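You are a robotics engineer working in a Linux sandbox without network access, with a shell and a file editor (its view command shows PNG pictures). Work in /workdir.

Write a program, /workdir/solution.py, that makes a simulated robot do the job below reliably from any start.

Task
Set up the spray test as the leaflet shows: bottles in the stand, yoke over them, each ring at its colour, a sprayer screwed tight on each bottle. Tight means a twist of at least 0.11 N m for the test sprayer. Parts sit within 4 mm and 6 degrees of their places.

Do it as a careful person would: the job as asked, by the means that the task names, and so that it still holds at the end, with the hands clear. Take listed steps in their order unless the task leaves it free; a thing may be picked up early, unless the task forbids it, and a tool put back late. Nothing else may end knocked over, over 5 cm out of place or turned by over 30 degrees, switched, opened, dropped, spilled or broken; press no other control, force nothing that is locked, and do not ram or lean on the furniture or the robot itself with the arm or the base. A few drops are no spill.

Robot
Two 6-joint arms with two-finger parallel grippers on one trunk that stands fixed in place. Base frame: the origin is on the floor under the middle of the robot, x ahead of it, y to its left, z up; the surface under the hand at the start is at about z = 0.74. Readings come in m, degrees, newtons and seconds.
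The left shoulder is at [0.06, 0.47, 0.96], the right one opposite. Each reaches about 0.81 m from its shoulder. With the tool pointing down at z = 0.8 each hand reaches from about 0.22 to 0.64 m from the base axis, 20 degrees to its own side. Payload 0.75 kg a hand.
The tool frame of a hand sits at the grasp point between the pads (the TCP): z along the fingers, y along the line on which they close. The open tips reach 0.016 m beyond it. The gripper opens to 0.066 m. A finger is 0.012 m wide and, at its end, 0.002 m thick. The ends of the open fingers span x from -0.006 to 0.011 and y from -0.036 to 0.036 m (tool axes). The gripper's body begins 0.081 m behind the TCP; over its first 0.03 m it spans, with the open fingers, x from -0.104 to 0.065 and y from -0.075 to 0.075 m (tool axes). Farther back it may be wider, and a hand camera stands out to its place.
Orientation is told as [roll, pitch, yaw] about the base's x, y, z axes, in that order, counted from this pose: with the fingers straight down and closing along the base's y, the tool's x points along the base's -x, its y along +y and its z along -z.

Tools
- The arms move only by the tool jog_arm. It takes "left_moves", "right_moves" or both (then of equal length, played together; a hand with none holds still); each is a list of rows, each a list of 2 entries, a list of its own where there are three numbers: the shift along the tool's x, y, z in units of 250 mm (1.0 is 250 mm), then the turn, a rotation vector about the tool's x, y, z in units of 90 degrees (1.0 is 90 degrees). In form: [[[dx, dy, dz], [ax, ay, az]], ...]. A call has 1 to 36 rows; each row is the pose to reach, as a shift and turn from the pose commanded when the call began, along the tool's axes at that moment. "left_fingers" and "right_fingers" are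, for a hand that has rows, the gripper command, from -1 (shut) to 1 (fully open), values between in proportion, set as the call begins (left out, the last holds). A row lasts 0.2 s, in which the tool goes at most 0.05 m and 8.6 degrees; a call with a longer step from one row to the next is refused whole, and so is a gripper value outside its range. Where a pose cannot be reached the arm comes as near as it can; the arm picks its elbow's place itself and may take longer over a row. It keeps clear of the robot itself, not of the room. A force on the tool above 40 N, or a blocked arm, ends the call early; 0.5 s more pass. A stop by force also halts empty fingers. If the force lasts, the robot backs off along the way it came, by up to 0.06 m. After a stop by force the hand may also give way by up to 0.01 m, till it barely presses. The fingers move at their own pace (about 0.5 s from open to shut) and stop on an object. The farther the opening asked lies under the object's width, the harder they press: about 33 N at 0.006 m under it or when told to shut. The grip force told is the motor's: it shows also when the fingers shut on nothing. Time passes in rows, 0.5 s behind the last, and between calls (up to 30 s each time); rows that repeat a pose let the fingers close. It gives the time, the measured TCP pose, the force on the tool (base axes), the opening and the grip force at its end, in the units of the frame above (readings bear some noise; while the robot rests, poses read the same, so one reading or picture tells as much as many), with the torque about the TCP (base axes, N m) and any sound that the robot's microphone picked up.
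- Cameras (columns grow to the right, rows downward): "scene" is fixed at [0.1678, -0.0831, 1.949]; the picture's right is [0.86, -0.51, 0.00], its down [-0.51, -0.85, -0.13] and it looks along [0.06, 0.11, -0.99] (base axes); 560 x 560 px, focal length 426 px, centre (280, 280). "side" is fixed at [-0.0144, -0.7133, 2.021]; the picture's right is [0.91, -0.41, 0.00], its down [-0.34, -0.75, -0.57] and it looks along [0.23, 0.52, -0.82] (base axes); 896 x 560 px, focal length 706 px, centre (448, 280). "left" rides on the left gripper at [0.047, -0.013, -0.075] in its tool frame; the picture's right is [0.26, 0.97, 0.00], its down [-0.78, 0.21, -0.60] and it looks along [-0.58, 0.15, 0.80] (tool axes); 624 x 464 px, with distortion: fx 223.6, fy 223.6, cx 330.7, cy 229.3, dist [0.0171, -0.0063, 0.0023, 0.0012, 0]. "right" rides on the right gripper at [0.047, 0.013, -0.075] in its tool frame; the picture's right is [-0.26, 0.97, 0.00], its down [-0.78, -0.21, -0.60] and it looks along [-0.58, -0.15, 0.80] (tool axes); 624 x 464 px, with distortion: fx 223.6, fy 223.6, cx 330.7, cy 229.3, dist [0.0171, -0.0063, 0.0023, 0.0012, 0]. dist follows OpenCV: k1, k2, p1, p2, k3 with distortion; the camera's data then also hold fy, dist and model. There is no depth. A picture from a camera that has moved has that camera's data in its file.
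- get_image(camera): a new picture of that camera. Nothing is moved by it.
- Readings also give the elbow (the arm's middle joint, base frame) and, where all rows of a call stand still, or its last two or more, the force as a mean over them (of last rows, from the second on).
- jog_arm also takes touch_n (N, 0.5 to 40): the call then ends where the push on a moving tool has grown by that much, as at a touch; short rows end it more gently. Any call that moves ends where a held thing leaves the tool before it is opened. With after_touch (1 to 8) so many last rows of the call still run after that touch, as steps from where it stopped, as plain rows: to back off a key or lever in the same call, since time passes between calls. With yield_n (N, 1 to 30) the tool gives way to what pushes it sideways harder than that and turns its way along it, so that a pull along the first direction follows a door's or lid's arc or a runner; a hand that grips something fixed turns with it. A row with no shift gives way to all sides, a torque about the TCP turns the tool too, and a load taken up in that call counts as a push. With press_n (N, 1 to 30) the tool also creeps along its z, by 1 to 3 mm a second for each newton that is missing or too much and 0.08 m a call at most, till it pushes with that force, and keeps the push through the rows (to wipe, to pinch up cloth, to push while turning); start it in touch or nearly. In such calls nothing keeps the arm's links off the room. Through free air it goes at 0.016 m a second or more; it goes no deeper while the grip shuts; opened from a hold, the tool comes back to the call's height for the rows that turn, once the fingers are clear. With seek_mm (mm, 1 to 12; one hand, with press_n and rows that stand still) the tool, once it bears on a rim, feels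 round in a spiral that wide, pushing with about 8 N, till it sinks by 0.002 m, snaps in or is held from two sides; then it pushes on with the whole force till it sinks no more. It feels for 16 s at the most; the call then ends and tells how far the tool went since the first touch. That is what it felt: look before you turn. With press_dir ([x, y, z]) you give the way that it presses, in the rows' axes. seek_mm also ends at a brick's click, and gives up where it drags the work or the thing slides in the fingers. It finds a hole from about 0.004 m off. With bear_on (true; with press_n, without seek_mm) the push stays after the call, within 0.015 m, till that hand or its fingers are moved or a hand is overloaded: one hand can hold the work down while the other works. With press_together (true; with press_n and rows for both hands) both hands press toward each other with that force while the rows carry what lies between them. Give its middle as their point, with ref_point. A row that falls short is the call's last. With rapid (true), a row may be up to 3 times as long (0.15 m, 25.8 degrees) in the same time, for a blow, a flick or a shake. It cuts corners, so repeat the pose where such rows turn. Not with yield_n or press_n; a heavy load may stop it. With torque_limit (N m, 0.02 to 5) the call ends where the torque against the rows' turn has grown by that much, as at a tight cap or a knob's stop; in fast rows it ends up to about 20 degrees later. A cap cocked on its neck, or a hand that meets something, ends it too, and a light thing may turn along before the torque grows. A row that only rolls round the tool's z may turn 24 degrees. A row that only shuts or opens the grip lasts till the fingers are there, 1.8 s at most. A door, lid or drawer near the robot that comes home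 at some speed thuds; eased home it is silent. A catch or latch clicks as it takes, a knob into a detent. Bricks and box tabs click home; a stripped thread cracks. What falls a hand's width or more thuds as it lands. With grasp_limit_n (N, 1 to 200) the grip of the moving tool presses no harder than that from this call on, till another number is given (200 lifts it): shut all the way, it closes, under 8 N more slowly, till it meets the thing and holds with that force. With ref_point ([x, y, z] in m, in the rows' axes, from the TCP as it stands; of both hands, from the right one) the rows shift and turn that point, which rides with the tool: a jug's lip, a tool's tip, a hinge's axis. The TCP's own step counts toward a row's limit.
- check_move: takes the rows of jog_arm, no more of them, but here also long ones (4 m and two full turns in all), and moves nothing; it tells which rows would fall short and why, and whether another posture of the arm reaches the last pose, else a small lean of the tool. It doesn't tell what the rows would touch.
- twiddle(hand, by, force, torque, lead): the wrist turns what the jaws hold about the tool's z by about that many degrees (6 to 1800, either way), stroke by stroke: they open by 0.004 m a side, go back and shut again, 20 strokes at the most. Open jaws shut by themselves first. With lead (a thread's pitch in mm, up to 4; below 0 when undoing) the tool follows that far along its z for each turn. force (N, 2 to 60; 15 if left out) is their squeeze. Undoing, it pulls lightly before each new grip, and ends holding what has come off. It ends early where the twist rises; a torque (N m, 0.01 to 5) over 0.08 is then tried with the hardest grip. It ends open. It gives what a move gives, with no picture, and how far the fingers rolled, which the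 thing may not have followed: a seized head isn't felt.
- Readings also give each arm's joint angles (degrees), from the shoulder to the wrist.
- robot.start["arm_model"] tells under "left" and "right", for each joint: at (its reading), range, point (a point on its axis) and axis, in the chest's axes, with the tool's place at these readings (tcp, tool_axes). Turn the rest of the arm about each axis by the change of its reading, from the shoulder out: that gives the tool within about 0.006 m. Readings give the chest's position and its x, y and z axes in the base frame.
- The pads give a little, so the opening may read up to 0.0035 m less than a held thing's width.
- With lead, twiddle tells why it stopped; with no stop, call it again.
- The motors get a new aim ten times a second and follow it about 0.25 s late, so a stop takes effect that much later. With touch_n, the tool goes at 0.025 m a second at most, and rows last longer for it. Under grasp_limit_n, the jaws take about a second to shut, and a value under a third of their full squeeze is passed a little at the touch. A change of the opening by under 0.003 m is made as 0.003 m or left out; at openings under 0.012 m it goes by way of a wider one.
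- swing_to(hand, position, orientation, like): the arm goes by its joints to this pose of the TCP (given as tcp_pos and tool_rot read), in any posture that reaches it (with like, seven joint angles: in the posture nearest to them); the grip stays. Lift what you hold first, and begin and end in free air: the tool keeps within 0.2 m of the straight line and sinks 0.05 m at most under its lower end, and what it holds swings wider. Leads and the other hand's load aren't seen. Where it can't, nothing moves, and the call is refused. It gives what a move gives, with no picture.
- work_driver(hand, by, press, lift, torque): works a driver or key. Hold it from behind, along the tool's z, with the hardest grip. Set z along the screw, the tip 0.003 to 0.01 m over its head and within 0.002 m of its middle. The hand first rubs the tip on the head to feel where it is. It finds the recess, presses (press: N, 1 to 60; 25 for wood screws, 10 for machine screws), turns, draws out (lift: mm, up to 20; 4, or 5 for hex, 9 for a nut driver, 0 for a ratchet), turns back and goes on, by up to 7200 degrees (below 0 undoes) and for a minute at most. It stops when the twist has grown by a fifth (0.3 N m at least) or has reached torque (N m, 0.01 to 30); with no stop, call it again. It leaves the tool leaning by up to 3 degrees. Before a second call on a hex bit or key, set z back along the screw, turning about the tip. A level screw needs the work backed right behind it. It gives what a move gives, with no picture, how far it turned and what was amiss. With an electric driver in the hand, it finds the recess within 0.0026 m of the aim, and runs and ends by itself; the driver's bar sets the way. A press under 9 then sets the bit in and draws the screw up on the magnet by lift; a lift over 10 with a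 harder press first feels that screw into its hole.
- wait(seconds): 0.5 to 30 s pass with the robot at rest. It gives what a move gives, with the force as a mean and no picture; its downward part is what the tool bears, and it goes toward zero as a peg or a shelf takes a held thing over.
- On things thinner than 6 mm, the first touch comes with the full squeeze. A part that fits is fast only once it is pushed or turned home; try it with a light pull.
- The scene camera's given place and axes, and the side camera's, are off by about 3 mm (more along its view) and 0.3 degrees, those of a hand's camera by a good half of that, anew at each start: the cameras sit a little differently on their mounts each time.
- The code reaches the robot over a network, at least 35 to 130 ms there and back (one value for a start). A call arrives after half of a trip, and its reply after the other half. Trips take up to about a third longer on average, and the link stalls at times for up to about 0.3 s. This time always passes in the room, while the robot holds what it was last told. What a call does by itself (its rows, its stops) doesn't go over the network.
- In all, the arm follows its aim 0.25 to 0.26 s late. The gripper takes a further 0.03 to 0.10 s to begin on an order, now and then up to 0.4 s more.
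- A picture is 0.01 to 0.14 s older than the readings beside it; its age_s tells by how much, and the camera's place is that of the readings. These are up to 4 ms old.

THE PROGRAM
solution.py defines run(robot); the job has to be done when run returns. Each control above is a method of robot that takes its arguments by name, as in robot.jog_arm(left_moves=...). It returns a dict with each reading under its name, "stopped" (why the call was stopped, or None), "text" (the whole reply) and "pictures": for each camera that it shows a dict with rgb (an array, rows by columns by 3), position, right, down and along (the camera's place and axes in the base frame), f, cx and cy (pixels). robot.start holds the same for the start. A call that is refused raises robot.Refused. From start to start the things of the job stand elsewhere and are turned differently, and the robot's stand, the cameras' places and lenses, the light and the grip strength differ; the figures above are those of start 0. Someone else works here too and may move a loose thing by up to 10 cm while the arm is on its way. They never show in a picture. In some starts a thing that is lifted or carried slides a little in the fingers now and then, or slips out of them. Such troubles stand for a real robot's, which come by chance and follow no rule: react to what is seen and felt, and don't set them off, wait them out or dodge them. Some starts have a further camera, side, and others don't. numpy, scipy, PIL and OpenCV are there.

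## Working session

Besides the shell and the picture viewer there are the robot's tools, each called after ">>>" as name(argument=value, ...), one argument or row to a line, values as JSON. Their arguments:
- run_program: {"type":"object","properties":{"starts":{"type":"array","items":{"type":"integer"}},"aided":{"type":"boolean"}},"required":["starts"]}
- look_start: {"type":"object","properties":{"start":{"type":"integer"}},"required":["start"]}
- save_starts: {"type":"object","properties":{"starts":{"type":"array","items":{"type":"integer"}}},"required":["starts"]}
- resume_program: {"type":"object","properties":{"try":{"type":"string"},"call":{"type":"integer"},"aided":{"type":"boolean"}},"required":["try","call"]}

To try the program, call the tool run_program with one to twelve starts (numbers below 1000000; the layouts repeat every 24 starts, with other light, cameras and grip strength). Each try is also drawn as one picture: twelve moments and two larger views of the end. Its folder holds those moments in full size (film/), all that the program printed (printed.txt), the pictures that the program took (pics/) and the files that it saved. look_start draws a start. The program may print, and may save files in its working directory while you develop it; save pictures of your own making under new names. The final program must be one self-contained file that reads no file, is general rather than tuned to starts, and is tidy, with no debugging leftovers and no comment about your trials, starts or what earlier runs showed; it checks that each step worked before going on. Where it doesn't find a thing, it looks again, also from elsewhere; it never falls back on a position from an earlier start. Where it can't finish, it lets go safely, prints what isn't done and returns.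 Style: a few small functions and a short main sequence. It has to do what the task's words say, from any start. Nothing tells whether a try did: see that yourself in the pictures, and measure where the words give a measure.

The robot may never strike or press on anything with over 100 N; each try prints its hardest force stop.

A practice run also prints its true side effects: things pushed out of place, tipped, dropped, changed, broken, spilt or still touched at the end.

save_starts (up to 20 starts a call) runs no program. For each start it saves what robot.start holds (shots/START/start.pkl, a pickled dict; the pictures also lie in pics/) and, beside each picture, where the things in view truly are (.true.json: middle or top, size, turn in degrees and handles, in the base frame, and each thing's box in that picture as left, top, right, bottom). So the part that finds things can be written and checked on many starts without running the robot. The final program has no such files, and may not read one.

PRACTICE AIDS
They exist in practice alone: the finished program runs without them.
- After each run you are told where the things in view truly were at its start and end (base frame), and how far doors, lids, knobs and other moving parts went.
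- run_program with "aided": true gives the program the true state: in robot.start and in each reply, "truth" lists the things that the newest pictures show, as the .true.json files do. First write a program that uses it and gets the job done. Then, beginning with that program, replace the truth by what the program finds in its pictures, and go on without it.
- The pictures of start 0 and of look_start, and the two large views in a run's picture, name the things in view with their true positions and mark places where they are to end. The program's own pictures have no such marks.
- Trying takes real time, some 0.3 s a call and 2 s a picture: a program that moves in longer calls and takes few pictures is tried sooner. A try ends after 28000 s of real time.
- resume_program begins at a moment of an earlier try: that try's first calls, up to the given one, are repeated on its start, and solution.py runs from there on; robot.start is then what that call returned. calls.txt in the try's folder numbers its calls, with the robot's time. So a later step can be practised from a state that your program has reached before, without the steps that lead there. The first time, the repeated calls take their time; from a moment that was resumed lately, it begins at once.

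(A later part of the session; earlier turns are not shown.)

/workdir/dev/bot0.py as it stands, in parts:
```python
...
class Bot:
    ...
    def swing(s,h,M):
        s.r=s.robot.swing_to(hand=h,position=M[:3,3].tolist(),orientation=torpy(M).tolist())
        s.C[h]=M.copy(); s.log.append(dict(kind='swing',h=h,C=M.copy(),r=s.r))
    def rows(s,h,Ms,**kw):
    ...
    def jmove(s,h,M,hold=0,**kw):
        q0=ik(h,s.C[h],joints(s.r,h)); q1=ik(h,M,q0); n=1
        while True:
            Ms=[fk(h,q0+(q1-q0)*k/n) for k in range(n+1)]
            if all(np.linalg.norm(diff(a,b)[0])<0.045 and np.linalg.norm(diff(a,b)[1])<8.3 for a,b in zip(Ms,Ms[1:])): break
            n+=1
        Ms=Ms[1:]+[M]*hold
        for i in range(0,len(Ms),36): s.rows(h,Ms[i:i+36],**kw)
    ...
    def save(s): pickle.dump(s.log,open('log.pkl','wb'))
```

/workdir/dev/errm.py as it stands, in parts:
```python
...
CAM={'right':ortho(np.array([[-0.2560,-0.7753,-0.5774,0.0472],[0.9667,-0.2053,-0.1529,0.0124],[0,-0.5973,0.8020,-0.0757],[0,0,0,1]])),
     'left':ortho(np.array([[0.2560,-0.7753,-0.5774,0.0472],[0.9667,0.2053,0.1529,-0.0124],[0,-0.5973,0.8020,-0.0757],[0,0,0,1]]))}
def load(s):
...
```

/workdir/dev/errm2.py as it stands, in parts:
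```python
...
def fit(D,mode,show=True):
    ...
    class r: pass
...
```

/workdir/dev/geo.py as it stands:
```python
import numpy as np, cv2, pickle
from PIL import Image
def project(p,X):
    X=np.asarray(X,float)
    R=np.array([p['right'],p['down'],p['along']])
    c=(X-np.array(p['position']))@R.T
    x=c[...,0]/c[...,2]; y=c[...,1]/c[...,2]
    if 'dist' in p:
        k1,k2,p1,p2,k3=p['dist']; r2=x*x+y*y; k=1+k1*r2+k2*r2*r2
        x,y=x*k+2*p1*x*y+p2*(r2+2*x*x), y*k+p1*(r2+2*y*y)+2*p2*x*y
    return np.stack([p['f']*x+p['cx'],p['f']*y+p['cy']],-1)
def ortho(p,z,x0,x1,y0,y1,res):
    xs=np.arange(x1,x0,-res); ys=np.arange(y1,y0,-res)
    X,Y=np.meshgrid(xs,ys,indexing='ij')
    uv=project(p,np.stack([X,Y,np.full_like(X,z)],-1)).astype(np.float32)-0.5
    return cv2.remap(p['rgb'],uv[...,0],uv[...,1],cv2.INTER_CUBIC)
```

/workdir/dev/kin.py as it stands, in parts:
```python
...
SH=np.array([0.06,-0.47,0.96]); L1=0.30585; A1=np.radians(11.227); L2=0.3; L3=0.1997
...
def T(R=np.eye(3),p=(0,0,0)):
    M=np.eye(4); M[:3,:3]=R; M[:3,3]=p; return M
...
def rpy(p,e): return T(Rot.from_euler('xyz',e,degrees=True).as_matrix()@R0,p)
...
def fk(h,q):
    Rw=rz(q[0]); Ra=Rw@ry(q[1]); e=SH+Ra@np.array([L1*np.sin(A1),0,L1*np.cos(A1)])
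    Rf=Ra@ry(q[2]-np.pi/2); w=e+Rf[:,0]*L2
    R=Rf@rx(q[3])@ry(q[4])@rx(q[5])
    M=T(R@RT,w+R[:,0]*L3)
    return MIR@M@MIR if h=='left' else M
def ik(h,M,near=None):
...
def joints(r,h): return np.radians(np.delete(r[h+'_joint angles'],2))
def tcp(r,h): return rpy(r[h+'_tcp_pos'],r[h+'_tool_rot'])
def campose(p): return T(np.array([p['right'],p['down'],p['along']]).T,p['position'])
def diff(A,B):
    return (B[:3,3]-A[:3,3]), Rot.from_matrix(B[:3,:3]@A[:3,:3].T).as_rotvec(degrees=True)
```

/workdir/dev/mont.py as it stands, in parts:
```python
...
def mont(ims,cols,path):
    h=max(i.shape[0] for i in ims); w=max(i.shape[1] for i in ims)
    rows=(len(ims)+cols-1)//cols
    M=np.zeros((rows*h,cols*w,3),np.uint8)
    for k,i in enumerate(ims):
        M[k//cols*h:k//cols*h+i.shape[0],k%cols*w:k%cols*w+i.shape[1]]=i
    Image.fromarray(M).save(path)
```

```bash
cd /workdir/dev; export OMP_NUM_THREADS=1 OPENBLAS_NUM_THREADS=1; (python3 errm2.py 9 B gB; python3 errm2.py 33 B gB) > /tmp/o1 & python3 errm2.py 57 B gB;  python3 errm2.py 81 B gB; wait; cat /tmp/o1
```

```text
B rms [0.25 0.23 0.35 0.03 0.05 0.04] gauge [ 11.22  -2.71 -23.33] [-0.02  0.   -0.08] 0.026
    [ 0.67 -0.31  0.32 -2.29 -1.78 -0.54] mount [-0.01 -1.51 -0.52] [0.   0.01 0.  ] base [-4.34 -1.77  0.28] [ 0.3   0.05 -0.06]
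    [ 0.4   0.11  0.31 -1.67  1.1  -1.63] mount [ 1.79 -1.7   0.1 ] [ 0.19 -0.   -0.  ] base [ 4.34  1.77 -0.28] [-0.05 -0.34  0.04]
gB rms [0.25 0.22 0.34 0.03 0.05 0.04] gauge [ 11.23  -2.59 -23.47] [-0.02  0.   -0.08] 0.026
    [ 0.68 -0.46  0.58 -2.29 -1.81 -0.54  0.02  0.18  0.05 -0.2  -0.09  0.1   0.09] mount [-0.   -1.51 -0.37] [0.01 0.01 0.  ] base [-4.24 -1.77  0.28] [ 0.23 -0.   -0.06]
    [ 0.4   0.49 -0.04 -1.67  1.1  -1.62 -0.03 -0.35 -0.03  0.31  0.05 -0.01 -0.02] mount [ 1.78 -1.7   0.17] [ 0.19 -0.   -0.  ] base [ 4.24  1.77 -0.28] [-0.06 -0.33  0.04]
B rms [0.24 0.24 0.42 0.04 0.05 0.04] gauge [ 1.38  0.59 -7.48] [-0.04 -0.01 -0.08] 0.01
    [ 0.73 -0.31  0.23 -2.33 -1.76 -0.42] mount [-2.03  0.27  2.06] [-0.03  0.11  0.  ] base [-4.22 -2.06  1.19] [ 0.43  0.29 -0.07]
    [ 0.36  0.11  0.24 -1.72  1.15 -1.65] mount [-2.21 -1.16  0.01] [ 0.01  0.21 -0.  ] base [ 4.22  2.06 -1.19] [ 0.05 -0.14  0.03]
gB rms [0.23 0.23 0.41 0.04 0.05 0.04] gauge [ 1.39  0.71 -7.63] [-0.04 -0.01 -0.08] 0.01
    [ 0.73 -0.33  0.37 -2.34 -1.77 -0.41  0.04 -0.03  0.03 -0.11 -0.06 -0.03  0.08] mount [-2.    0.26  1.95] [-0.03  0.11  0.  ] base [-4.14 -2.02  0.9 ] [ 0.44  0.3  -0.07]
    [ 0.36  0.06  0.19 -1.72  1.15 -1.64  0.    0.16 -0.02 -0.01  0.15  0.11 -0.06] mount [-2.23 -1.14  0.42] [ 0.01  0.21 -0.  ] base [ 4.14  2.02 -0.9 ] [ 0.12 -0.19  0.03]
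B rms [0.18 0.22 0.34 0.03 0.04 0.03] gauge [ 10.59   5.39 -24.9 ] [-0.02 -0.01 -0.08] 0.032
    [ 0.77 -0.35  0.34 -2.32 -1.81 -0.45] mount [-1.36  0.72  2.25] [-0.06  0.03  0.  ] base [-3.85 -2.15 -0.04] [ 0.27  0.37 -0.07]
    [ 0.29  0.13  0.26 -1.7   1.1  -1.64] mount [ 1.22 -1.79  0.22] [-0.03  0.02 -0.  ] base [3.85 2.15 0.04] [-0.07 -0.02  0.03]
gB rms [0.18 0.21 0.33 0.03 0.04 0.03] gauge [ 10.47   5.55 -24.7 ] [-0.02 -0.01 -0.08] 0.032
    [ 0.77 -0.66  0.83 -2.33 -1.85 -0.45  0.07  0.2   0.14 -0.38 -0.24 -0.02  0.16] mount [-1.31  0.7   1.93] [-0.06  0.03  0.  ] base [-3.76 -2.29 -0.23] [ 0.27  0.37 -0.07]
    [ 0.3  -0.07  0.53 -1.7   1.11 -1.63  0.    0.22  0.07 -0.25 -0.07  0.05 -0.01] mount [ 1.21 -1.78  0.24] [-0.03  0.02 -0.  ] base [3.76 2.29 0.23] [-0.04 -0.04  0.03]
B rms [0.2  0.23 0.32 0.03 0.05 0.03] gauge [ 11.26 -11.54 -12.96] [-0.   -0.03 -0.07] 0.014
    [ 0.76 -0.33  0.4  -2.25 -1.81 -0.68] mount [ 1.95 -1.71 -0.3 ] [-0.08 -0.12  0.  ] base [-3.42 -2.11  0.09] [ 0.2   0.42 -0.07]
    [ 0.28  0.04  0.35 -1.69  1.13 -1.75] mount [-0.51 -0.33  1.27] [-0.04 -0.03 -0.  ] base [ 3.42  2.11 -0.09] [-0.11  0.13  0.03]
gB rms [0.2  0.23 0.32 0.03 0.05 0.03] gauge [ 11.26 -11.53 -13.02] [-0.   -0.02 -0.07] 0.014
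    [ 0.76 -0.25  0.34 -2.25 -1.8  -0.68  0.02 -0.08  0.02  0.07  0.01  0.03 -0.03] mount [ 1.94 -1.71 -0.25] [-0.08 -0.12  0.  ] base [-3.42 -2.12  0.1 ] [ 0.19  0.41 -0.07]
    [ 0.28  0.28  0.29 -1.69  1.14 -1.74 -0.02 -0.21 -0.01  0.08 -0.04  0.03 -0.04] mount [-0.52 -0.32  1.27] [-0.04 -0.04 -0.  ] base [ 3.42  2.12 -0.1 ] [-0.09  0.12  0.03]
```

```bash
cd /workdir; cat > solution.py <<'E'
import sys; sys.path.insert(0,'/workdir/dev')
from bot0 import *
def run(robot):
    b=Bot(robot); rng=np.random.default_rng(1)
    b.swing('left',rpy([0.3,0.5,1.1],[0,0,0]))
    h='right'
    b.swing(h,rpy([0.3,-0.3,1.1],[0,0,0]))
    for M in (rpy([0.40,-0.05,0.93],[10,-10,30]),rpy([0.35,-0.55,0.85],[0,0,0])):
        b.jmove(h,rpy([0.3,-0.3,1.1],[0,0,0]))
        b.jmove(h,M); q0=ik(h,M)
        for k in range(3):
            b.r=robot.wait(seconds=[0.5,2,8][k]); b.log.append(dict(kind='wait',h=h,C=b.C[h],r=b.r))
        A=np.radians([0.1,0.25,0.15,0.15,0.15,0.15])
        for k in list(range(1,13))+list(range(11,-13,-1))+list(range(-11,1)):
            b.rows(h,[fk(h,q0+A*k)])
        for k in (12,0,-12,0,4,0,-4,0,8,9,10,2,1,0):
            b.rows(h,[fk(h,q0+A*k)])
            b.r=robot.wait(seconds=1); b.log.append(dict(kind='wait',h=h,C=b.C[h],r=b.r))
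    b.save()
E
```

```text
(no output)
```

>>> run_program(
  starts=[10],
)

```text
start 10: the program ran to its end; ended at 181 s after 164 calls; force stops 0; side effects: none; picture: runs/007_start10/film.png
truly, at the start (base frame, m): neck yoke middle [0.444, 0.425, 0.76], turned -81.0 degrees; square test bottle middle [0.298, 0.53, 0.797], turned -72.0 degrees; blue lane ring middle [0.26, -0.285, 0.745], turned -62.0 degrees; square test bottle middle [0.281, 0.442, 0.797], turned -64.0 degrees; red lane ring middle [0.31, -0.09, 0.745], turned -56.0 degrees; square test bottle middle [0.326, 0.254, 0.797], turned -89.0 degrees; green lane ring middle [0.343, -0.403, 0.745], turned -148.0 degrees; square test bottle middle [0.257, 0.246, 0.797], turned -158.0 degrees; yellow lane ring middle [0.304, -0.188, 0.745], turned -77.0 degrees; test sprayer middle [0.498, -0.166, 0.757], turned 65.0 degrees; test sprayer middle [0.413, -0.197, 0.837], turned -90.0 degrees; test sprayer middle [0.413, -0.253, 0.837], turned -90.0 degrees; test sprayer middle [0.494, -0.348, 0.757], turned -111.0 degrees; leaflet middle [0.669, 0.08, 0.873], turned -90.0 degrees
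truly, at the end (base frame, m): neck yoke middle [0.444, 0.425, 0.76], turned -81.0 degrees; square test bottle middle [0.298, 0.53, 0.797], turned -72.0 degrees; blue lane ring middle [0.26, -0.285, 0.745], turned -62.0 degrees; square test bottle middle [0.281, 0.442, 0.797], turned -64.0 degrees; red lane ring middle [0.31, -0.09, 0.745], turned -56.0 degrees; square test bottle middle [0.326, 0.254, 0.797], turned -89.0 degrees; green lane ring middle [0.343, -0.403, 0.745], turned -148.0 degrees; square test bottle middle [0.257, 0.246, 0.797], turned -158.0 degrees; yellow lane ring middle [0.304, -0.188, 0.745], turned -77.0 degrees; test sprayer middle [0.498, -0.166, 0.757], turned 65.0 degrees; test sprayer middle [0.413, -0.197, 0.837], turned -90.0 degrees; test sprayer middle [0.413, -0.253, 0.837], turned -90.0 degrees; test sprayer middle [0.494, -0.348, 0.757], turned -111.0 degrees
```

```bash
cd /workdir; python3 - <<'E'
import sys,pickle,glob; sys.path.insert(0,'/workdir/dev')
from kin import *
np.set_printoptions(precision=2,suppress=True,linewidth=170,floatmode='fixed')
L=pickle.load(open(sorted(glob.glob('runs/*_start10/log.pkl'))[-1],'rb'))
h='right'; q0=None
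for i,e in enumerate(L[3:84]):
    qm=ik(h,tcp(e['r'],h),joints(e['r'],h)); qc=ik(h,e['C'],qm)
    if q0 is None: q0=qc
    print(e['kind'][0],'%.1f'%e['r']['clock'],'%5.1f'%(np.degrees(qc-q0)[0]*10),np.degrees(qm-q0),np.degrees(qm-qc),e['r'][h+'_ft_force'])
E
```

```text
j 6.1   0.0 [-0.19  0.12  1.25 -0.25 -0.08  0.37] [-0.19  0.12  1.25 -0.25 -0.08  0.37] [-3.6, -3.0, -0.5]
w 7.2   0.0 [-0.20  0.42  1.04 -0.20 -0.39  0.30] [-0.20  0.42  1.04 -0.20 -0.39  0.30] [-3.4, -3.5, -0.5]
w 9.8   0.0 [-0.18  0.67  0.58 -0.05 -0.18 -0.02] [-0.18  0.67  0.58 -0.05 -0.18 -0.02] [-3.7, -4.1, -0.7]
w 18.4   0.0 [-0.12  0.87  0.22 -0.10 -0.11  0.05] [-0.12  0.87  0.22 -0.10 -0.11  0.05] [-1.9, -2.5, 0.0]
j 19.2   1.0 [-0.02  0.89  0.23 -0.01 -0.19  0.11] [-0.12  0.64  0.08 -0.16 -0.34 -0.04] [0.5, 0.0, 0.9]
j 20.0   2.0 [0.01 1.00 0.23 0.17 0.26 0.16] [-0.19  0.50 -0.07 -0.13 -0.04 -0.14] [0.0, -0.7, 0.2]
j 20.8   3.0 [0.08 1.24 0.23 0.37 0.69 0.23] [-0.22  0.49 -0.22 -0.08  0.24 -0.22] [-2.8, -1.9, 0.3]
j 21.6   4.0 [0.34 1.25 0.50 0.40 0.57 0.48] [-0.06  0.25 -0.10 -0.20 -0.03 -0.12] [-0.7, 0.7, 1.7]
j 22.5   5.0 [0.40 1.56 0.76 0.61 0.64 0.59] [-0.10  0.31  0.01 -0.14 -0.11 -0.16] [-1.2, 0.3, 1.0]
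j 23.3   6.0 [0.45 1.82 0.77 0.63 0.78 0.67] [-0.15  0.32 -0.13 -0.27 -0.12 -0.23] [0.7, -0.1, 0.5]
j 24.1   7.0 [0.50 1.90 1.30 0.96 0.78 0.73] [-0.20  0.15  0.25 -0.09 -0.27 -0.32] [0.3, 0.4, 1.2]
j 25.1   8.0 [0.61 2.19 1.34 1.22 0.95 0.98] [-0.19  0.19  0.14  0.02 -0.25 -0.22] [0.3, 0.5, 1.4]
j 26.0   9.0 [0.76 2.40 1.48 1.24 1.00 1.14] [-0.14  0.15  0.13 -0.11 -0.35 -0.21] [0.2, 0.6, 1.1]
j 26.8  10.0 [0.93 2.84 1.38 1.29 1.47 1.28] [-0.07  0.34 -0.12 -0.21 -0.03 -0.22] [0.3, 0.7, 0.9]
j 27.6  11.0 [0.96 3.16 1.70 1.47 1.92 1.34] [-0.14  0.41  0.05 -0.18  0.27 -0.31] [-2.2, -2.8, 0.4]
j 28.4  12.0 [1.07 3.12 2.17 1.62 1.54 1.34] [-0.13  0.12  0.37 -0.18 -0.26 -0.46] [0.4, 0.7, 1.6]
j 29.4  11.0 [1.07 3.16 2.13 1.53 1.66 1.49] [-0.03  0.41  0.48 -0.12  0.01 -0.16] [-1.7, -1.7, 0.1]
j 30.2  10.0 [1.08 3.12 2.22 1.57 1.37 1.54] [ 0.08  0.62  0.72  0.07 -0.13  0.04] [-0.7, -0.3, 0.2]
j 31.1   9.0 [0.97 3.19 1.65 1.48 1.70 1.50] [0.07 0.94 0.30 0.13 0.35 0.15] [-2.4, -3.7, -0.7]
j 31.9   8.0 [0.97 3.16 1.69 1.16 1.38 1.47] [ 0.17  1.16  0.49 -0.04  0.18  0.27] [-0.4, -0.3, -0.2]
j 32.7   7.0 [0.80 3.13 1.46 1.01 1.18 1.32] [ 0.10  1.38  0.41 -0.04  0.13  0.27] [1.2, 0.4, -1.0]
j 33.5   6.0 [0.63 3.22 1.08 0.98 1.41 1.19] [0.03 1.72 0.18 0.08 0.51 0.29] [-1.5, -1.8, -1.4]
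j 34.4   5.0 [0.64 3.18 1.08 0.76 1.37 0.86] [0.14 1.93 0.33 0.01 0.62 0.11] [-1.0, -0.5, -1.9]
j 35.2   4.0 [0.64 3.16 0.94 0.59 1.05 0.87] [ 0.24  2.16  0.34 -0.01  0.45  0.27] [0.5, 0.0, -1.4]
j 36.0   3.0 [0.42 3.16 0.94 0.53 0.80 0.62] [0.12 2.41 0.49 0.08 0.35 0.17] [2.0, 2.2, -0.8]
j 36.8   2.0 [0.33 3.05 0.96 0.45 0.60 0.53] [0.13 2.55 0.66 0.15 0.30 0.23] [1.0, 2.0, -1.0]
j 37.6   1.0 [ 0.31  2.99  0.86 -0.07  0.53  0.49] [ 0.21  2.74  0.71 -0.22  0.38  0.34] [1.1, 0.7, -1.2]
j 38.4   0.0 [0.18 2.71 0.73 0.07 0.30 0.26] [0.18 2.71 0.73 0.07 0.30 0.26] [-0.2, 0.4, -2.1]
j 39.2  -1.0 [ 0.09  2.57  0.54 -0.20  0.11  0.13] [ 0.19  2.82  0.69 -0.05  0.26  0.28] [0.4, -0.5, -1.9]
j 40.0  -2.0 [-0.14  2.35  0.37 -0.22  0.01 -0.12] [0.06 2.85 0.67 0.08 0.31 0.18] [-0.7, -0.4, -2.1]
j 40.8  -3.0 [-0.17  2.12  0.18 -0.52 -0.11 -0.08] [ 0.13  2.87  0.63 -0.07  0.34  0.37] [-0.6, -0.3, -1.5]
j 41.6  -4.0 [-0.30  1.64  0.13 -0.62 -0.26 -0.21] [ 0.10  2.64  0.73 -0.02  0.34  0.39] [0.1, 0.5, -2.3]
j 42.4  -5.0 [-0.28  1.48  0.01 -0.83 -0.50 -0.57] [ 0.22  2.73  0.76 -0.08  0.25  0.18] [0.4, 0.4, -1.9]
j 43.2  -6.0 [-0.33  1.22 -0.27 -1.01 -0.53 -0.57] [ 0.27  2.72  0.63 -0.11  0.37  0.33] [-0.1, 0.2, -1.2]
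j 44.0  -7.0 [-0.45  0.97 -0.42 -1.17 -0.69 -0.67] [ 0.25  2.72  0.63 -0.12  0.36  0.38] [0.6, 0.6, -2.1]
j 44.8  -8.0 [-0.52  0.72 -0.39 -1.42 -0.92 -0.69] [ 0.28  2.72  0.81 -0.22  0.28  0.51] [0.0, 0.1, -1.6]
j 45.6  -9.0 [-0.61  0.29 -0.46 -1.61 -1.08 -0.76] [ 0.29  2.54  0.89 -0.26  0.27  0.59] [0.4, 0.2, -2.1]
j 46.4 -10.0 [-0.94  0.16 -0.66 -1.52 -1.03 -1.14] [ 0.06  2.66  0.84 -0.02  0.47  0.36] [0.8, 1.2, -1.4]
j 47.3 -11.0 [-0.99 -0.00 -1.07 -1.66 -1.05 -1.76] [ 0.11  2.75  0.58 -0.01  0.60 -0.11] [0.4, 1.2, -1.5]
j 48.1 -12.0 [-1.11 -0.10 -1.39 -1.86 -1.07 -1.92] [ 0.09  2.90  0.41 -0.06  0.73 -0.12] [0.6, 0.9, -2.6]
j 48.9 -11.0 [-1.08 -0.10 -1.57 -1.68 -1.27 -1.81] [ 0.02  2.65  0.08 -0.03  0.38 -0.16] [2.7, 2.9, 0.3]
j 49.6 -10.0 [-1.08 -0.11 -1.59 -1.66 -1.14 -1.80] [-0.08  2.39 -0.09 -0.16  0.36 -0.30] [1.8, 3.0, -1.1]
j 50.5  -9.0 [-1.06 -0.18 -1.36 -1.53 -1.21 -1.34] [-0.16  2.07 -0.01 -0.18  0.14  0.01] [2.9, 3.0, 0.4]
j 51.4  -8.0 [-0.95 -0.23 -0.74 -1.05 -1.28 -1.41] [-0.15  1.77  0.46  0.15 -0.08 -0.21] [1.4, 1.7, 0.4]
j 52.2  -7.0 [-0.95 -0.23 -0.80 -1.08 -0.91 -1.33] [-0.25  1.52  0.25 -0.03  0.14 -0.28] [0.6, 1.0, -1.3]
j 53.0  -6.0 [-0.90 -0.18 -0.91 -0.96 -0.71 -1.20] [-0.30  1.32 -0.01 -0.06  0.19 -0.30] [1.6, 1.8, 0.9]
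j 53.8  -5.0 [-0.78 -0.24 -0.71 -0.85 -0.79 -1.13] [-0.28  1.01  0.04 -0.10 -0.04 -0.38] [1.5, 1.8, -0.6]
j 54.6  -4.0 [-0.56 -0.24 -0.59 -0.83 -0.64 -0.89] [-0.16  0.76  0.01 -0.23 -0.04 -0.29] [1.4, 1.2, -0.5]
j 55.4  -3.0 [-0.44 -0.19 -0.59 -0.50 -0.51 -0.68] [-0.14  0.56 -0.14 -0.05 -0.06 -0.23] [1.6, 1.2, 0.7]
j 56.2  -2.0 [-0.22 -0.18 -0.29 -0.51 -0.34 -0.41] [-0.02  0.32  0.01 -0.21 -0.04 -0.11] [0.8, -0.1, 1.3]
j 57.0  -1.0 [-0.21 -0.13 -0.25 -0.17 -0.02 -0.37] [-0.11  0.12 -0.10 -0.02  0.13 -0.22] [-0.4, 0.6, 0.7]
j 57.8   0.0 [-0.17  0.26  0.02 -0.15  0.45 -0.23] [-0.17  0.26  0.02 -0.15  0.45 -0.23] [-1.6, -2.2, -0.1]
j 58.6  12.0 [0.82 3.02 1.59 1.62 2.01 1.36] [-0.38  0.02 -0.21 -0.18  0.21 -0.44] [0.6, 0.1, 0.6]
w 60.1  12.0 [0.85 3.13 1.76 1.76 2.10 1.36] [-0.35  0.13 -0.04 -0.04  0.30 -0.44] [0.7, -0.2, 0.2]
j 61.0   0.0 [-0.01  2.19  1.57  0.13  0.41  0.08] [-0.01  2.19  1.57  0.13  0.41  0.08] [-0.7, 0.7, -1.8]
w 62.5   0.0 [-0.03  2.11  1.44  0.03  0.34  0.08] [-0.03  2.11  1.44  0.03  0.34  0.08] [0.7, 1.3, -1.6]
j 63.5 -12.0 [-0.89 -1.10  0.26 -1.79 -1.82 -1.41] [ 0.31  1.90  2.06  0.01 -0.02  0.39] [1.6, 0.8, -0.7]
w 65.0 -12.0 [-0.89 -1.25  0.35 -1.79 -2.16 -1.46] [ 0.31  1.75  2.15  0.01 -0.36  0.34] [2.2, 1.4, -1.3]
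j 65.9   0.0 [-0.01 -0.30  0.70 -0.45 -0.64 -0.22] [-0.01 -0.30  0.70 -0.45 -0.64 -0.22] [0.4, 0.2, 0.7]
w 67.5   0.0 [ 0.01 -0.23  0.86 -0.46 -0.55 -0.17] [ 0.01 -0.23  0.86 -0.46 -0.55 -0.17] [0.8, 1.0, 1.7]
j 68.3   4.0 [0.33 0.71 1.40 0.18 0.17 0.50] [-0.07 -0.29  0.80 -0.42 -0.43 -0.10] [-0.3, -0.7, 0.9]
w 69.9   4.0 [0.36 0.90 1.33 0.19 0.46 0.57] [-0.04 -0.10  0.73 -0.41 -0.14 -0.03] [-1.4, -0.6, 0.9]
j 70.7   0.0 [ 0.22  0.85  1.22  0.00 -0.03  0.42] [ 0.22  0.85  1.22  0.00 -0.03  0.42] [-1.3, -2.9, -0.9]
w 72.3   0.0 [0.18 0.90 0.83 0.04 0.09 0.37] [0.18 0.90 0.83 0.04 0.09 0.37] [-2.6, -2.1, -1.0]
j 73.1  -4.0 [-0.15  0.90 -0.15 -0.73  0.07 -0.32] [ 0.25  1.90  0.45 -0.13  0.67  0.28] [-0.3, -2.1, -1.3]
w 74.7  -4.0 [-0.25  0.88 -0.37 -0.67  0.11 -0.45] [ 0.15  1.88  0.23 -0.07  0.71  0.15] [-0.7, 0.1, -1.9]
j 75.6   0.0 [-0.04  0.84  0.06 -0.31  0.12  0.15] [-0.04  0.84  0.06 -0.31  0.12  0.15] [0.5, 0.0, -0.6]
w 77.2   0.0 [ 0.03  0.89 -0.01 -0.38  0.36  0.27] [ 0.03  0.89 -0.01 -0.38  0.36  0.27] [0.5, -0.1, -0.4]
j 78.1   8.0 [0.47 1.92 1.19 1.05 1.24 0.93] [-0.33 -0.08 -0.01 -0.15  0.04 -0.27] [0.2, 1.1, 1.6]
w 79.7   8.0 [0.53 1.92 1.49 1.12 1.12 0.96] [-0.27 -0.08  0.29 -0.08 -0.08 -0.24] [0.8, 0.4, 0.9]
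j 80.5   9.0 [0.63 2.49 1.54 1.29 1.60 1.00] [-0.27  0.24  0.19 -0.06  0.25 -0.35] [-3.0, -3.2, -0.3]
w 82.1   9.0 [0.67 2.67 1.45 1.28 1.82 1.07] [-0.23  0.42  0.10 -0.07  0.47 -0.28] [-2.0, -2.3, 0.1]
j 83.1  10.0 [0.89 2.69 1.47 1.25 1.74 1.30] [-0.11  0.19 -0.03 -0.25  0.24 -0.20] [-0.5, -1.2, 0.6]
w 84.7  10.0 [0.91 2.69 1.56 1.26 1.66 1.31] [-0.09  0.19  0.06 -0.24  0.16 -0.19] [-0.7, -1.3, 1.5]
j 85.5   2.0 [0.37 2.67 1.23 0.27 0.80 0.37] [ 0.17  2.17  0.93 -0.03  0.50  0.07] [-1.3, 0.1, -2.3]
w 87.1   2.0 [0.30 2.73 0.89 0.21 0.91 0.33] [ 0.10  2.23  0.59 -0.09  0.61  0.03] [-0.8, -0.2, -1.5]
j 87.9   1.0 [0.11 2.65 0.71 0.24 0.87 0.11] [ 0.01  2.40  0.56  0.09  0.72 -0.04] [0.1, -0.4, -0.9]
w 89.5   1.0 [0.10 2.62 0.55 0.20 0.96 0.12] [-0.00  2.37  0.40  0.05  0.81 -0.03] [0.5, 0.1, -1.6]
j 90.2   0.0 [ 0.07  2.38  0.59 -0.07  0.31  0.09] [ 0.07  2.38  0.59 -0.07  0.31  0.09] [2.7, 3.2, -0.8]
w 91.8   0.0 [ 0.05  2.36  0.51 -0.10  0.32  0.07] [ 0.05  2.36  0.51 -0.10  0.32  0.07] [1.4, 1.5, -1.3]
j 94.0 -133.7 [-13.03 -40.84  22.99  -6.86  31.49  19.79] [ 0.34  1.62 -0.54  0.09  0.08  0.05] [3.2, 1.7, 1.0]
```

```bash
cd /workdir; python3 - <<'E'
import sys,pickle,glob; sys.path.insert(0,'/workdir/dev')
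from kin import *
np.set_printoptions(precision=1,suppress=True,linewidth=170,floatmode='fixed',sign=' ')
L=pickle.load(open(sorted(glob.glob('runs/*_start10/log.pkl'))[-1],'rb'))
h='right'
for seg in (L[3:7]+L[55:83],L[84:]):
  q0=None
  for i,e in enumerate(seg):
    qm=joints(e['r'],h); qc=ik(h,e['C'],qm)
    if q0 is None: q0=qc; print(np.degrees(q0)); p0=e['C'][:3,3]
    if len(seg)>50 and 8<i<50 and i%2: continue
    print(e['kind'][0],'%5.1f'%(np.degrees(qc-q0)[0]*10),np.degrees(qm-q0)[1:3],np.degrees(qm-qc),(tcp(e['r'],h)[:3,3]-e['C'][:3,3])*1000,(tcp(e['r'],h)[:3,3]-fk(h,qm)[:3,3])*1000)
E
```

```text
[ 48.7  30.5  72.0   6.9  65.1  15.6]
j   0.0 [ 0.1  1.2] [-0.2  0.1  1.2 -0.2 -0.1  0.3] [-1.7 -5.8 -8.4] [ 0.0 -0.0 -0.1]
w   0.0 [ 0.4  0.9] [-0.2  0.4  0.9 -0.2 -0.2  0.3] [-0.5 -4.4 -9.8] [ 0.2  0.2 -0.4]
w   0.0 [ 0.7  0.5] [-0.2  0.7  0.5 -0.0 -0.2  0.0] [-0.2 -3.0 -9.6] [-0.1 -0.0  0.2]
w   0.0 [ 0.9  0.2] [-0.1  0.9  0.2 -0.0 -0.1  0.0] [ 0.4 -1.8 -9.4] [ 0.6 -0.1  0.6]
j  12.0 [ 3.0  1.5] [-0.4  0.0 -0.3 -0.1  0.2 -0.5] [ 3.3 -2.2  0.8] [-0.1 -0.2 -0.3]
w  12.0 [ 3.1  1.7] [-0.4  0.1 -0.1 -0.0  0.3 -0.5] [ 1.9 -2.7 -1.1] [-0.3  0.2 -0.2]
j   0.0 [ 2.2  1.5] [ 0.0  2.2  1.5  0.2  0.4  0.1] [ -7.2  -7.6 -29.6] [ 0.2 -0.2  0.1]
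w   0.0 [ 2.1  1.4] [ 0.0  2.1  1.4  0.1  0.4  0.0] [ -6.2  -7.2 -28.1] [ 0.6 -0.0  0.1]
j -12.0 [-1.1  0.2] [ 0.3  1.9  2.0 -0.0  0.0  0.4] [ -8.2  -4.5 -30.9] [-0.1  0.2  0.1]
w -12.0 [-1.2  0.2] [ 0.3  1.8  2.0 -0.0 -0.3  0.3] [ -7.6  -3.9 -29.7] [-0.2  0.0  0.1]
j   0.0 [-0.3  0.6] [ 0.0 -0.3  0.6 -0.4 -0.6 -0.3] [ 0.6 -1.7 -1.0] [ 0.1 -0.2 -0.2]
w   0.0 [-0.2  0.8] [ 0.0 -0.2  0.8 -0.4 -0.5 -0.3] [-0.2 -2.4 -2.6] [ 0.2  0.1  0.4]
j   4.0 [ 0.7  1.3] [-0.1 -0.3  0.7 -0.4 -0.4 -0.2] [ 0.2 -2.9 -1.8] [-0.2  0.1 -0.2]
w   4.0 [ 0.9  1.3] [-0.1 -0.1  0.7 -0.4 -0.1 -0.2] [-0.6 -3.3 -3.3] [-0.2  0.6  0.3]
j   0.0 [ 0.9  1.1] [ 0.2  0.9  1.1  0.1  0.1  0.3] [ -5.6  -3.3 -15.0] [ 0.3  0.1  0.2]
w   0.0 [ 0.9  0.8] [ 0.2  0.9  0.8 -0.0  0.1  0.3] [ -4.5  -2.4 -13.3] [ 0.2  0.1  0.3]
j  -4.0 [ 0.9 -0.2] [ 0.2  1.9  0.4 -0.0  0.7  0.1] [ -5.1  -2.6 -21.2] [ 0.0  0.2  0.1]
w  -4.0 [ 0.8 -0.4] [ 0.2  1.8  0.2 -0.1  0.7  0.1] [ -3.9  -2.4 -19.7] [ 0.4 -0.1 -0.4]
j   0.0 [ 0.8  0.0] [-0.1  0.8  0.0 -0.2  0.2  0.1] [ 0.2 -1.8 -8.5] [-0.0  0.3 -0.3]
w   0.0 [ 0.8  0.0] [ 0.0  0.8  0.0 -0.3  0.4  0.1] [-0.5 -1.9 -8.7] [ 0.3  0.3 -0.4]
j   8.0 [ 1.9  1.2] [-0.3 -0.1  0.0 -0.1  0.0 -0.4] [ 2.7 -2.2  0.8] [ 0.5 -0.1  0.3]
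w   8.0 [ 1.9  1.4] [-0.3 -0.1  0.2 -0.0  0.0 -0.4] [ 1.4 -2.5 -0.8] [ 0.0  0.1 -0.3]
j   9.0 [ 2.5  1.4] [-0.3  0.3  0.1 -0.1  0.4 -0.3] [ 0.7 -3.1 -3.4] [-0.2  0.2 -0.3]
w   9.0 [ 2.7  1.3] [-0.3  0.5 -0.0 -0.1  0.6 -0.3] [ 0.1 -3.3 -4.6] [-0.5  0.3 -0.1]
j  10.0 [ 2.7  1.4] [-0.2  0.2 -0.1 -0.2  0.3 -0.3] [ 0.7 -1.8 -1.8] [-0.5  0.6  0.1]
w  10.0 [ 2.7  1.4] [-0.1  0.2 -0.1 -0.2  0.3 -0.3] [ 0.5 -1.8 -2.2] [ 0.1  0.0 -0.3]
j   2.0 [ 2.7  1.0] [ 0.2  2.2  0.7 -0.0  0.6  0.0] [ -6.5  -5.0 -25.8] [-0.0 -0.5 -0.6]
w   2.0 [ 2.7  0.8] [ 0.1  2.2  0.5 -0.0  0.6 -0.1] [ -5.0  -4.6 -24.5] [ 0.1 -0.3 -0.4]
j   1.0 [ 2.7  0.6] [ 0.0  2.5  0.5  0.1  0.8 -0.0] [ -5.0  -4.9 -26.0] [ 0.0 -0.1  0.2]
w   1.0 [ 2.6  0.5] [ 0.0  2.4  0.4  0.0  0.8 -0.0] [ -4.5  -4.7 -24.9] [-0.1 -0.1 -0.1]
j   0.0 [ 2.4  0.5] [ 0.0  2.4  0.5 -0.0  0.4  0.0] [ -4.1  -3.9 -25.9] [-0.2  0.4  0.1]
w   0.0 [ 2.3  0.5] [ 0.0  2.3  0.5 -0.0  0.4 -0.1] [ -3.6  -3.8 -25.3] [ 0.2  0.5 -0.2]
[-15.4   4.3 128.8   0.0  46.9 -15.4]
j   0.0 [-0.4 -0.0] [ 0.8 -0.4 -0.0  0.1  0.4  0.8] [ 0.6  4.2  2.1] [-0.1 -0.4 -0.0]
w   0.0 [-0.4  0.2] [ 0.6 -0.4  0.2 -0.0  0.1  0.7] [-0.1  3.5  1.0] [-0.1  0.1 -0.3]
w   0.0 [-0.3  0.3] [ 0.6 -0.3  0.3 -0.0  0.1  0.7] [-0.6  3.5  0.7] [ 0.3 -0.1  0.3]
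w   0.0 [-0.2  0.4] [ 0.5 -0.2  0.4 -0.0  0.0  0.7] [-1.8  3.4 -0.4] [-0.2  0.1  0.1]
j   1.0 [-0.1  0.5] [ 0.4 -0.3  0.3 -0.2 -0.0  0.5] [-0.9  2.1  0.4] [ 0.1 -0.1 -0.1]
j   2.0 [ 0.1  0.5] [ 0.3 -0.4  0.2 -0.3 -0.1  0.2] [ 0.2  0.8  1.4] [ 0.2 -0.2  0.1]
j   3.0 [ 0.3  0.6] [ 0.2 -0.4  0.1 -0.3  0.1  0.3] [-0.5  0.1  1.7] [-0.3 -0.2 -0.1]
j   4.0 [ 0.3  0.8] [ 0.1 -0.7  0.2 -0.5  0.0  0.3] [ 0.4 -0.9  2.8] [ 0.5 -0.2 -0.1]
j   5.0 [ 0.9  0.8] [ 0.0 -0.3  0.0 -0.1  0.3  0.2] [-0.6 -0.2  1.7] [-0.1 -0.0  0.1]
j   7.0 [ 1.5  0.9] [-0.1 -0.2 -0.2 -0.4  0.4  0.2] [ 0.5 -1.2  1.7] [ 0.3  0.2 -0.1]
j   9.0 [ 1.9  1.4] [-0.2 -0.3  0.0 -0.0  0.3 -0.2] [-0.5 -0.9  1.6] [ 0.1 -0.1 -0.0]
j  11.0 [ 2.2  1.6] [-0.4 -0.5 -0.1 -0.3  0.3 -0.4] [ 0.4 -2.4  2.5] [ 0.2  0.2 -0.4]
j  11.0 [ 2.7  1.8] [-0.3 -0.0  0.1 -0.1  0.5 -0.0] [-2.7 -1.1 -0.2] [-0.0 -0.3 -0.1]
j   9.0 [ 2.7  1.7] [-0.1  0.5  0.3  0.1  0.8 -0.3] [-6.3  1.4 -3.5] [-0.4  0.0 -0.4]
j   7.0 [ 2.7  1.6] [ 0.0  1.0  0.5  0.0  0.6  0.3] [-7.5  2.3 -6.5] [ 0.1  0.0 -0.2]
j   5.0 [ 2.7  1.5] [-0.2  1.5  0.7  0.4  0.4 -0.2] [-9.3  2.5 -9.6] [ 0.1 -0.0  0.1]
j   3.0 [ 2.5  1.0] [ 0.0  1.8  0.5 -0.0  0.6  0.1] [ -8.8   2.7 -10.4] [ 0.4  0.3  0.2]
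j   1.0 [ 1.8  0.6] [ 0.1  1.6  0.4  0.2  0.9 -0.1] [-8.6  3.5 -9.6] [-0.1 -0.2 -0.1]
j  -1.0 [ 1.2  0.3] [-0.1  1.5  0.4  0.0  0.7 -0.4] [-8.4  1.9 -9.5] [-0.4 -0.0 -0.3]
j  -3.0 [ 0.7  0.2] [-0.1  1.5  0.6  0.3  0.8 -0.3] [ -9.4   3.0 -10.4] [ 0.0 -0.2 -0.2]
j  -5.0 [ 0.4 -0.3] [-0.1  1.7  0.4  0.3  0.8 -0.0] [ -8.5   3.1 -10.7] [-0.3  0.3 -0.0]
j  -7.0 [-0.4 -0.4] [-0.1  1.4  0.6  0.1  0.7  0.1] [ -8.8   2.5 -10.1] [ 0.1  0.3 -0.0]
j  -9.0 [-0.7 -0.9] [-0.3  1.6  0.4  0.4  1.0 -0.5] [ -8.4   1.8 -10.3] [ 0.4 -0.0  0.3]
j -11.0 [-1.3 -1.1] [-0.2  1.5  0.5 -0.0  0.8  0.1] [ -8.4   1.4 -10.4] [ 0.2  0.1  0.3]
j -11.0 [-1.7 -1.2] [-0.2  1.1  0.4  0.1  0.5 -0.4] [-6.2  1.1 -7.9] [ 0.0  0.2  0.1]
j  -9.0 [-1.8 -1.1] [-0.4  0.5  0.2  0.2  0.2 -0.5] [-3.0 -0.8 -3.6] [ 0.3  0.1 -0.0]
j  -7.0 [-1.8 -1.0] [-0.3 -0.0  0.0  0.1  0.3 -0.2] [-1.4 -0.9 -0.5] [ 0.1  0.1 -0.5]
j  -5.0 [-1.8 -0.6] [-0.3 -0.5  0.1 -0.4  0.3 -0.1] [-1.3 -1.9  2.3] [ 0.2  0.2 -0.1]
j  -3.0 [-1.3 -0.3] [-0.2 -0.5  0.1 -0.2  0.4  0.1] [-1.3 -0.9  2.0] [ 0.2  0.0 -0.3]
j  -1.0 [-0.9  0.2] [-0.3 -0.6  0.3 -0.5  0.1  0.1] [-1.8 -2.0  1.7] [ 0.1  0.2 -0.4]
j   0.0 [-0.6  0.2] [-0.3 -0.6  0.2 -0.0 -0.1 -0.4] [-0.6 -1.5  1.9] [-0.4 -0.0 -0.5]
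j  12.0 [ 2.4  1.6] [-0.6 -0.6 -0.2 -0.2  0.3 -0.8] [ 1.0 -3.4  3.4] [-0.1  0.2 -0.2]
w  12.0 [ 2.6  1.6] [-0.5 -0.4 -0.2 -0.1  0.6 -0.6] [-0.2 -2.8  2.6] [-0.0 -0.3 -0.2]
j   0.0 [ 1.3  0.9] [-0.3  1.3  0.9  0.1  0.7 -0.2] [-11.3   1.9  -9.9] [-0.0 -0.0  0.0]
w   0.0 [ 1.2  0.8] [-0.3  1.2  0.8  0.1  0.6 -0.5] [-10.0   1.2  -9.2] [ 0.0 -0.4 -0.1]
j -12.0 [-1.6 -1.1] [-0.3  1.4  0.7  0.2  0.7 -0.4] [ -9.0   1.6 -11.2] [ 0.2 -0.0 -0.1]
w -12.0 [-1.8 -1.2] [-0.3  1.2  0.6  0.2  0.5 -0.5] [-7.9  1.1 -9.8] [-0.3 -0.0 -0.3]
j   0.0 [-1.0  0.2] [-0.6 -1.0  0.2 -0.3  0.0 -0.8] [-0.7 -3.7  4.4] [-0.2  0.1 -0.1]
w   0.0 [-0.8  0.3] [-0.5 -0.8  0.3 -0.3  0.2 -0.5] [-1.8 -2.6  2.8] [ 0.2  0.2 -0.2]
j   4.0 [ 0.1  0.7] [-0.6 -0.9  0.1 -0.4  0.4 -0.8] [-1.7 -4.0  3.9] [-0.5 -0.2 -0.4]
w   4.0 [ 0.2  0.8] [-0.6 -0.8  0.2 -0.4  0.4 -0.8] [-2.2 -3.6  3.5] [-0.1 -0.0  0.1]
j   0.0 [ 0.2  0.8] [-0.2  0.2  0.8 -0.2  0.6  0.0] [-8.3  1.0 -4.1] [-0.1  0.2 -0.1]
w   0.0 [ 0.2  0.8] [-0.3  0.2  0.8 -0.0  0.5 -0.3] [-7.6  0.7 -3.9] [ 0.2  0.0  0.1]
j  -4.0 [ 0.2  0.2] [-0.1  1.2  0.8 -0.1  0.9  0.2] [-10.3   2.2  -9.1] [ 0.4 -0.1  0.4]
w  -4.0 [ 0.1  0.1] [-0.1  1.1  0.7 -0.1  0.9  0.2] [-9.5  2.1 -8.5] [ 0.3  0.0  0.1]
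j   0.0 [ 0.1  0.2] [-0.5  0.1  0.2 -0.3  0.2 -0.3] [-3.2 -2.5 -1.4] [-0.2  0.0 -0.1]
w   0.0 [ 0.1  0.3] [-0.5  0.1  0.3 -0.3  0.2 -0.3] [-3.7 -2.2 -1.7] [-0.0  0.2 -0.1]
j   8.0 [ 1.4  1.2] [-0.6 -0.6 -0.0 -0.3  0.2 -0.6] [ 0.1 -3.3  3.0] [ 0.4  0.4  0.0]
w   8.0 [ 1.5  1.3] [-0.5 -0.5  0.1 -0.2  0.2 -0.5] [-0.6 -3.0  2.3] [ 0.4 -0.3  0.1]
j   9.0 [ 1.8  1.4] [-0.4 -0.4  0.0 -0.1  0.3 -0.5] [-0.8 -1.9  2.1] [-0.1  0.2 -0.0]
w   9.0 [ 1.9  1.4] [-0.4 -0.3  0.0 -0.1  0.4 -0.5] [-1.2 -1.8  1.4] [ 0.0  0.1 -0.2]
j  10.0 [ 2.1  1.6] [-0.2 -0.4  0.1 -0.2  0.2 -0.1] [-0.2 -1.6  2.2] [ 0.5 -0.4  0.5]
w  10.0 [ 2.1  1.7] [-0.2 -0.4  0.2 -0.2  0.2 -0.1] [-1.1 -1.2  1.5] [ 0.3 -0.2  0.1]
j   2.0 [ 2.0  1.1] [ 0.1  1.5  0.8  0.0  0.9  0.4] [-10.9   3.9 -10.4] [ 0.5  0.1 -0.1]
w   2.0 [ 1.9  0.9] [ 0.0  1.4  0.6  0.0  0.8  0.0] [-9.7  2.7 -9.4] [-0.2 -0.1 -0.2]
j   1.0 [ 1.8  0.8] [ 0.0  1.6  0.6  0.1  0.7  0.1] [ -8.8   3.2 -10.2] [ 0.7  0.1 -0.0]
w   1.0 [ 1.8  0.7] [-0.1  1.6  0.5  0.1  0.7  0.1] [-8.6  2.6 -9.7] [ 0.3  0.1  0.1]
j   0.0 [ 1.5  0.6] [-0.1  1.5  0.6  0.3  0.6 -0.4] [ -9.2   2.7 -10.4] [-0.3 -0.1 -0.5]
w   0.0 [ 1.5  0.5] [-0.1  1.5  0.5  0.3  0.6 -0.4] [-8.2  2.5 -9.7] [-0.0 -0.1 -0.1]
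```

```bash
cd /workdir
cd dev; cat > cal9.py <<'E'
from errm2 import *
import errm2
for s in (9,33,57,81):
    D=load(s); r,E=fit(D,'B',show=False); x=r.x; n=6; m=18
    cal={}
    for h,y in(('left',x[7:7+m]),('right',x[7+m:])):
        c=SH*[1,-1 if h=='left' else 1,1]; B=Rot.from_rotvec(y[n+9:n+12]).as_matrix()
        cal[h]=dict(dq=y[:6],B=T(B,c-B@c+y[n+6:n+9]),cam=T(Rot.from_rotvec(y[n+3:n+6]).as_matrix(),y[n:n+3])@CAM[h])
    G=Rot.from_rotvec(x[3:6]).as_matrix()
    views=[(d['h'],d['e']['p'],T(G@d['P'][:3,:3],G@(d['P'][:3,3]-[.4,0,1])*(1+x[6])+[.4,0,1]+x[:3])) for d in D]
    X=pickle.load(open(f'../runs/006_start{s}/sfm.pkl','rb'))['X']; X=(X-[.4,0,1])@G.T*(1+x[6])+[.4,0,1]+x[:3]
    pickle.dump(dict(cal=cal,views=views,X=X),open(f'../tmp/cal{s}.pkl','wb'))
E
python3 cal9.py; cat >> geo.py <<'E'
def setpose(p,P):
    p=dict(p); p['right'],p['down'],p['along'],p['position']=P[:3,0],P[:3,1],P[:3,2],P[:3,3]; return p
def sweep(views,origin,eu,ev,nu,nv,res,maxd=0.45,cosmin=0.3):
    U,V=np.meshgrid(np.arange(nu),np.arange(nv)); X=np.array(origin)+res*(U[...,None]*np.array(eu)+V[...,None]*np.array(ev))
    n=np.cross(ev,eu); out=[]
    for p in views:
        d=p['position']-X.mean((0,1))
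        if np.linalg.norm(d)>maxd or abs(d@n)/np.linalg.norm(d)<cosmin: continue
        uv=(project(p,X)-0.5).astype(np.float32)
        c=(X-p['position'])@p['along']; 
        im=cv2.remap(p['rgb'],uv[...,0],uv[...,1],cv2.INTER_CUBIC).astype(np.float32)
        m=cv2.remap(p['mask'],uv[...,0],uv[...,1],cv2.INTER_NEAREST)*(c/np.linalg.norm(X-p['position'],axis=-1)>0.5)
        im[m==0]=np.nan; out.append(im)
    return np.nan_to_num(np.nanmedian(out,0)).astype(np.uint8)
def grid(im,origin_uv,res,step=0.01,sign=(1,1)):
    im=im.copy()
    for ax,(o,s) in enumerate(zip(origin_uv,sign)):
        n=im.shape[1-ax]
        for k in range(-200,200):
            i=int(round((k*step-o)*s/res))
            if 0<=i<n:
                col=(255,0,0) if k%5==0 else (0,160,255)
                if ax==0: im[::6,i]=col; cv2.putText(im,'%d'%round(k*step*1000),(i+1,10),0,0.33,(255,0,255))
                else: im[i,::6]=col; cv2.putText(im,'%d'%round(k*step*1000),(0,i-1),0,0.33,(255,0,255))
    return im
def load_views(s):
    V=pickle.load(open(f'/workdir/tmp/cal{s}.pkl','rb'))['views']; out=[]
    M={h:cv2.erode((np.percentile([cv2.cvtColor(p['rgb'],7) for a,p,_ in V if a==h],85,axis=0)>90).astype(np.uint8),np.ones((5,5))) for h in('left','right')}
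    for h,p,P in V:
        p=setpose(p,P); p['mask']=M[h]; p['h']=h; out.append(p)
    return out
E
python3 -W ignore - <<'E'
from geo import *
V=load_views(9)
for name,o,nu,nv,zs in (('stand',[0.49,0.16],130,100,np.arange(0.762,0.78,0.002)),('yoke',[0.55,0.45],125,100,np.arange(0.736,0.752,0.002))):
  for z in zs:
    im=sweep(V,o+[z],[0,-1,0],[-1,0,0],nu*2,nv*2,0.001).astype(float).mean(2)
    print(name,round(z,3),round(np.mean(np.diff(im,axis=0)**2)+np.mean(np.diff(im,axis=1)**2),1),end='; ')
E
```

```text
B rms [0.18 0.22 0.34 0.03 0.04 0.03] gauge [ 10.59   5.39 -24.9 ] [-0.02 -0.01 -0.08] 0.032
B rms [0.2  0.23 0.32 0.03 0.05 0.03] gauge [ 11.26 -11.54 -12.96] [-0.   -0.03 -0.07] 0.014
B rms [0.25 0.23 0.35 0.03 0.05 0.04] gauge [ 11.22  -2.71 -23.33] [-0.02  0.   -0.08] 0.026
B rms [0.24 0.24 0.42 0.04 0.05 0.04] gauge [ 1.38  0.59 -7.48] [-0.04 -0.01 -0.08] 0.01
stand 0.762 38.6; stand 0.764 39.7; stand 0.766 41.0; stand 0.768 42.8; stand 0.77 43.6; stand 0.772 42.7; stand 0.774 35.3; stand 0.776 27.5; stand 0.778 23.2; stand 0.78 20.3; yoke 0.736 64.9; yoke 0.738 71.4; yoke 0.74 80.3; yoke 0.742 87.5; yoke 0.744 87.8; yoke 0.746 81.7; yoke 0.748 73.2; yoke 0.75 65.6; yoke 0.752 62.4; 
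```

```bash
cd /workdir/dev; python3 -W ignore - <<'E'
from geo import *; from mont import mont
V=load_views(9)
a=grid(sweep(V,[0.49,0.16,0.770],[0,-1,0],[-1,0,0],1120,800,0.00025),(0.16,0.49),0.00025,sign=(-1,-1))
b=grid(sweep(V,[0.55,0.46,0.743],[0,-1,0],[-1,0,0],1120,840,0.00025),(0.46,0.55),0.00025,sign=(-1,-1))
mont([a,b],1,'../tmp/a.png')
E
```

```text
bash:  1939 Killed                     python3 -W ignore - <<'E'
from geo import *; from mont import mont
V=load_views(9)
a=grid(sweep(V,[0.49,0.16,0.770],[0,-1,0],[-1,0,0],1120,800,0.00025),(0.16,0.49),0.00025,sign=(-1,-1))
b=grid(sweep(V,[0.55,0.46,0.743],[0,-1,0],[-1,0,0],1120,840,0.00025),(0.46,0.55),0.00025,sign=(-1,-1))
mont([a,b],1,'../tmp/a.png')
E
```

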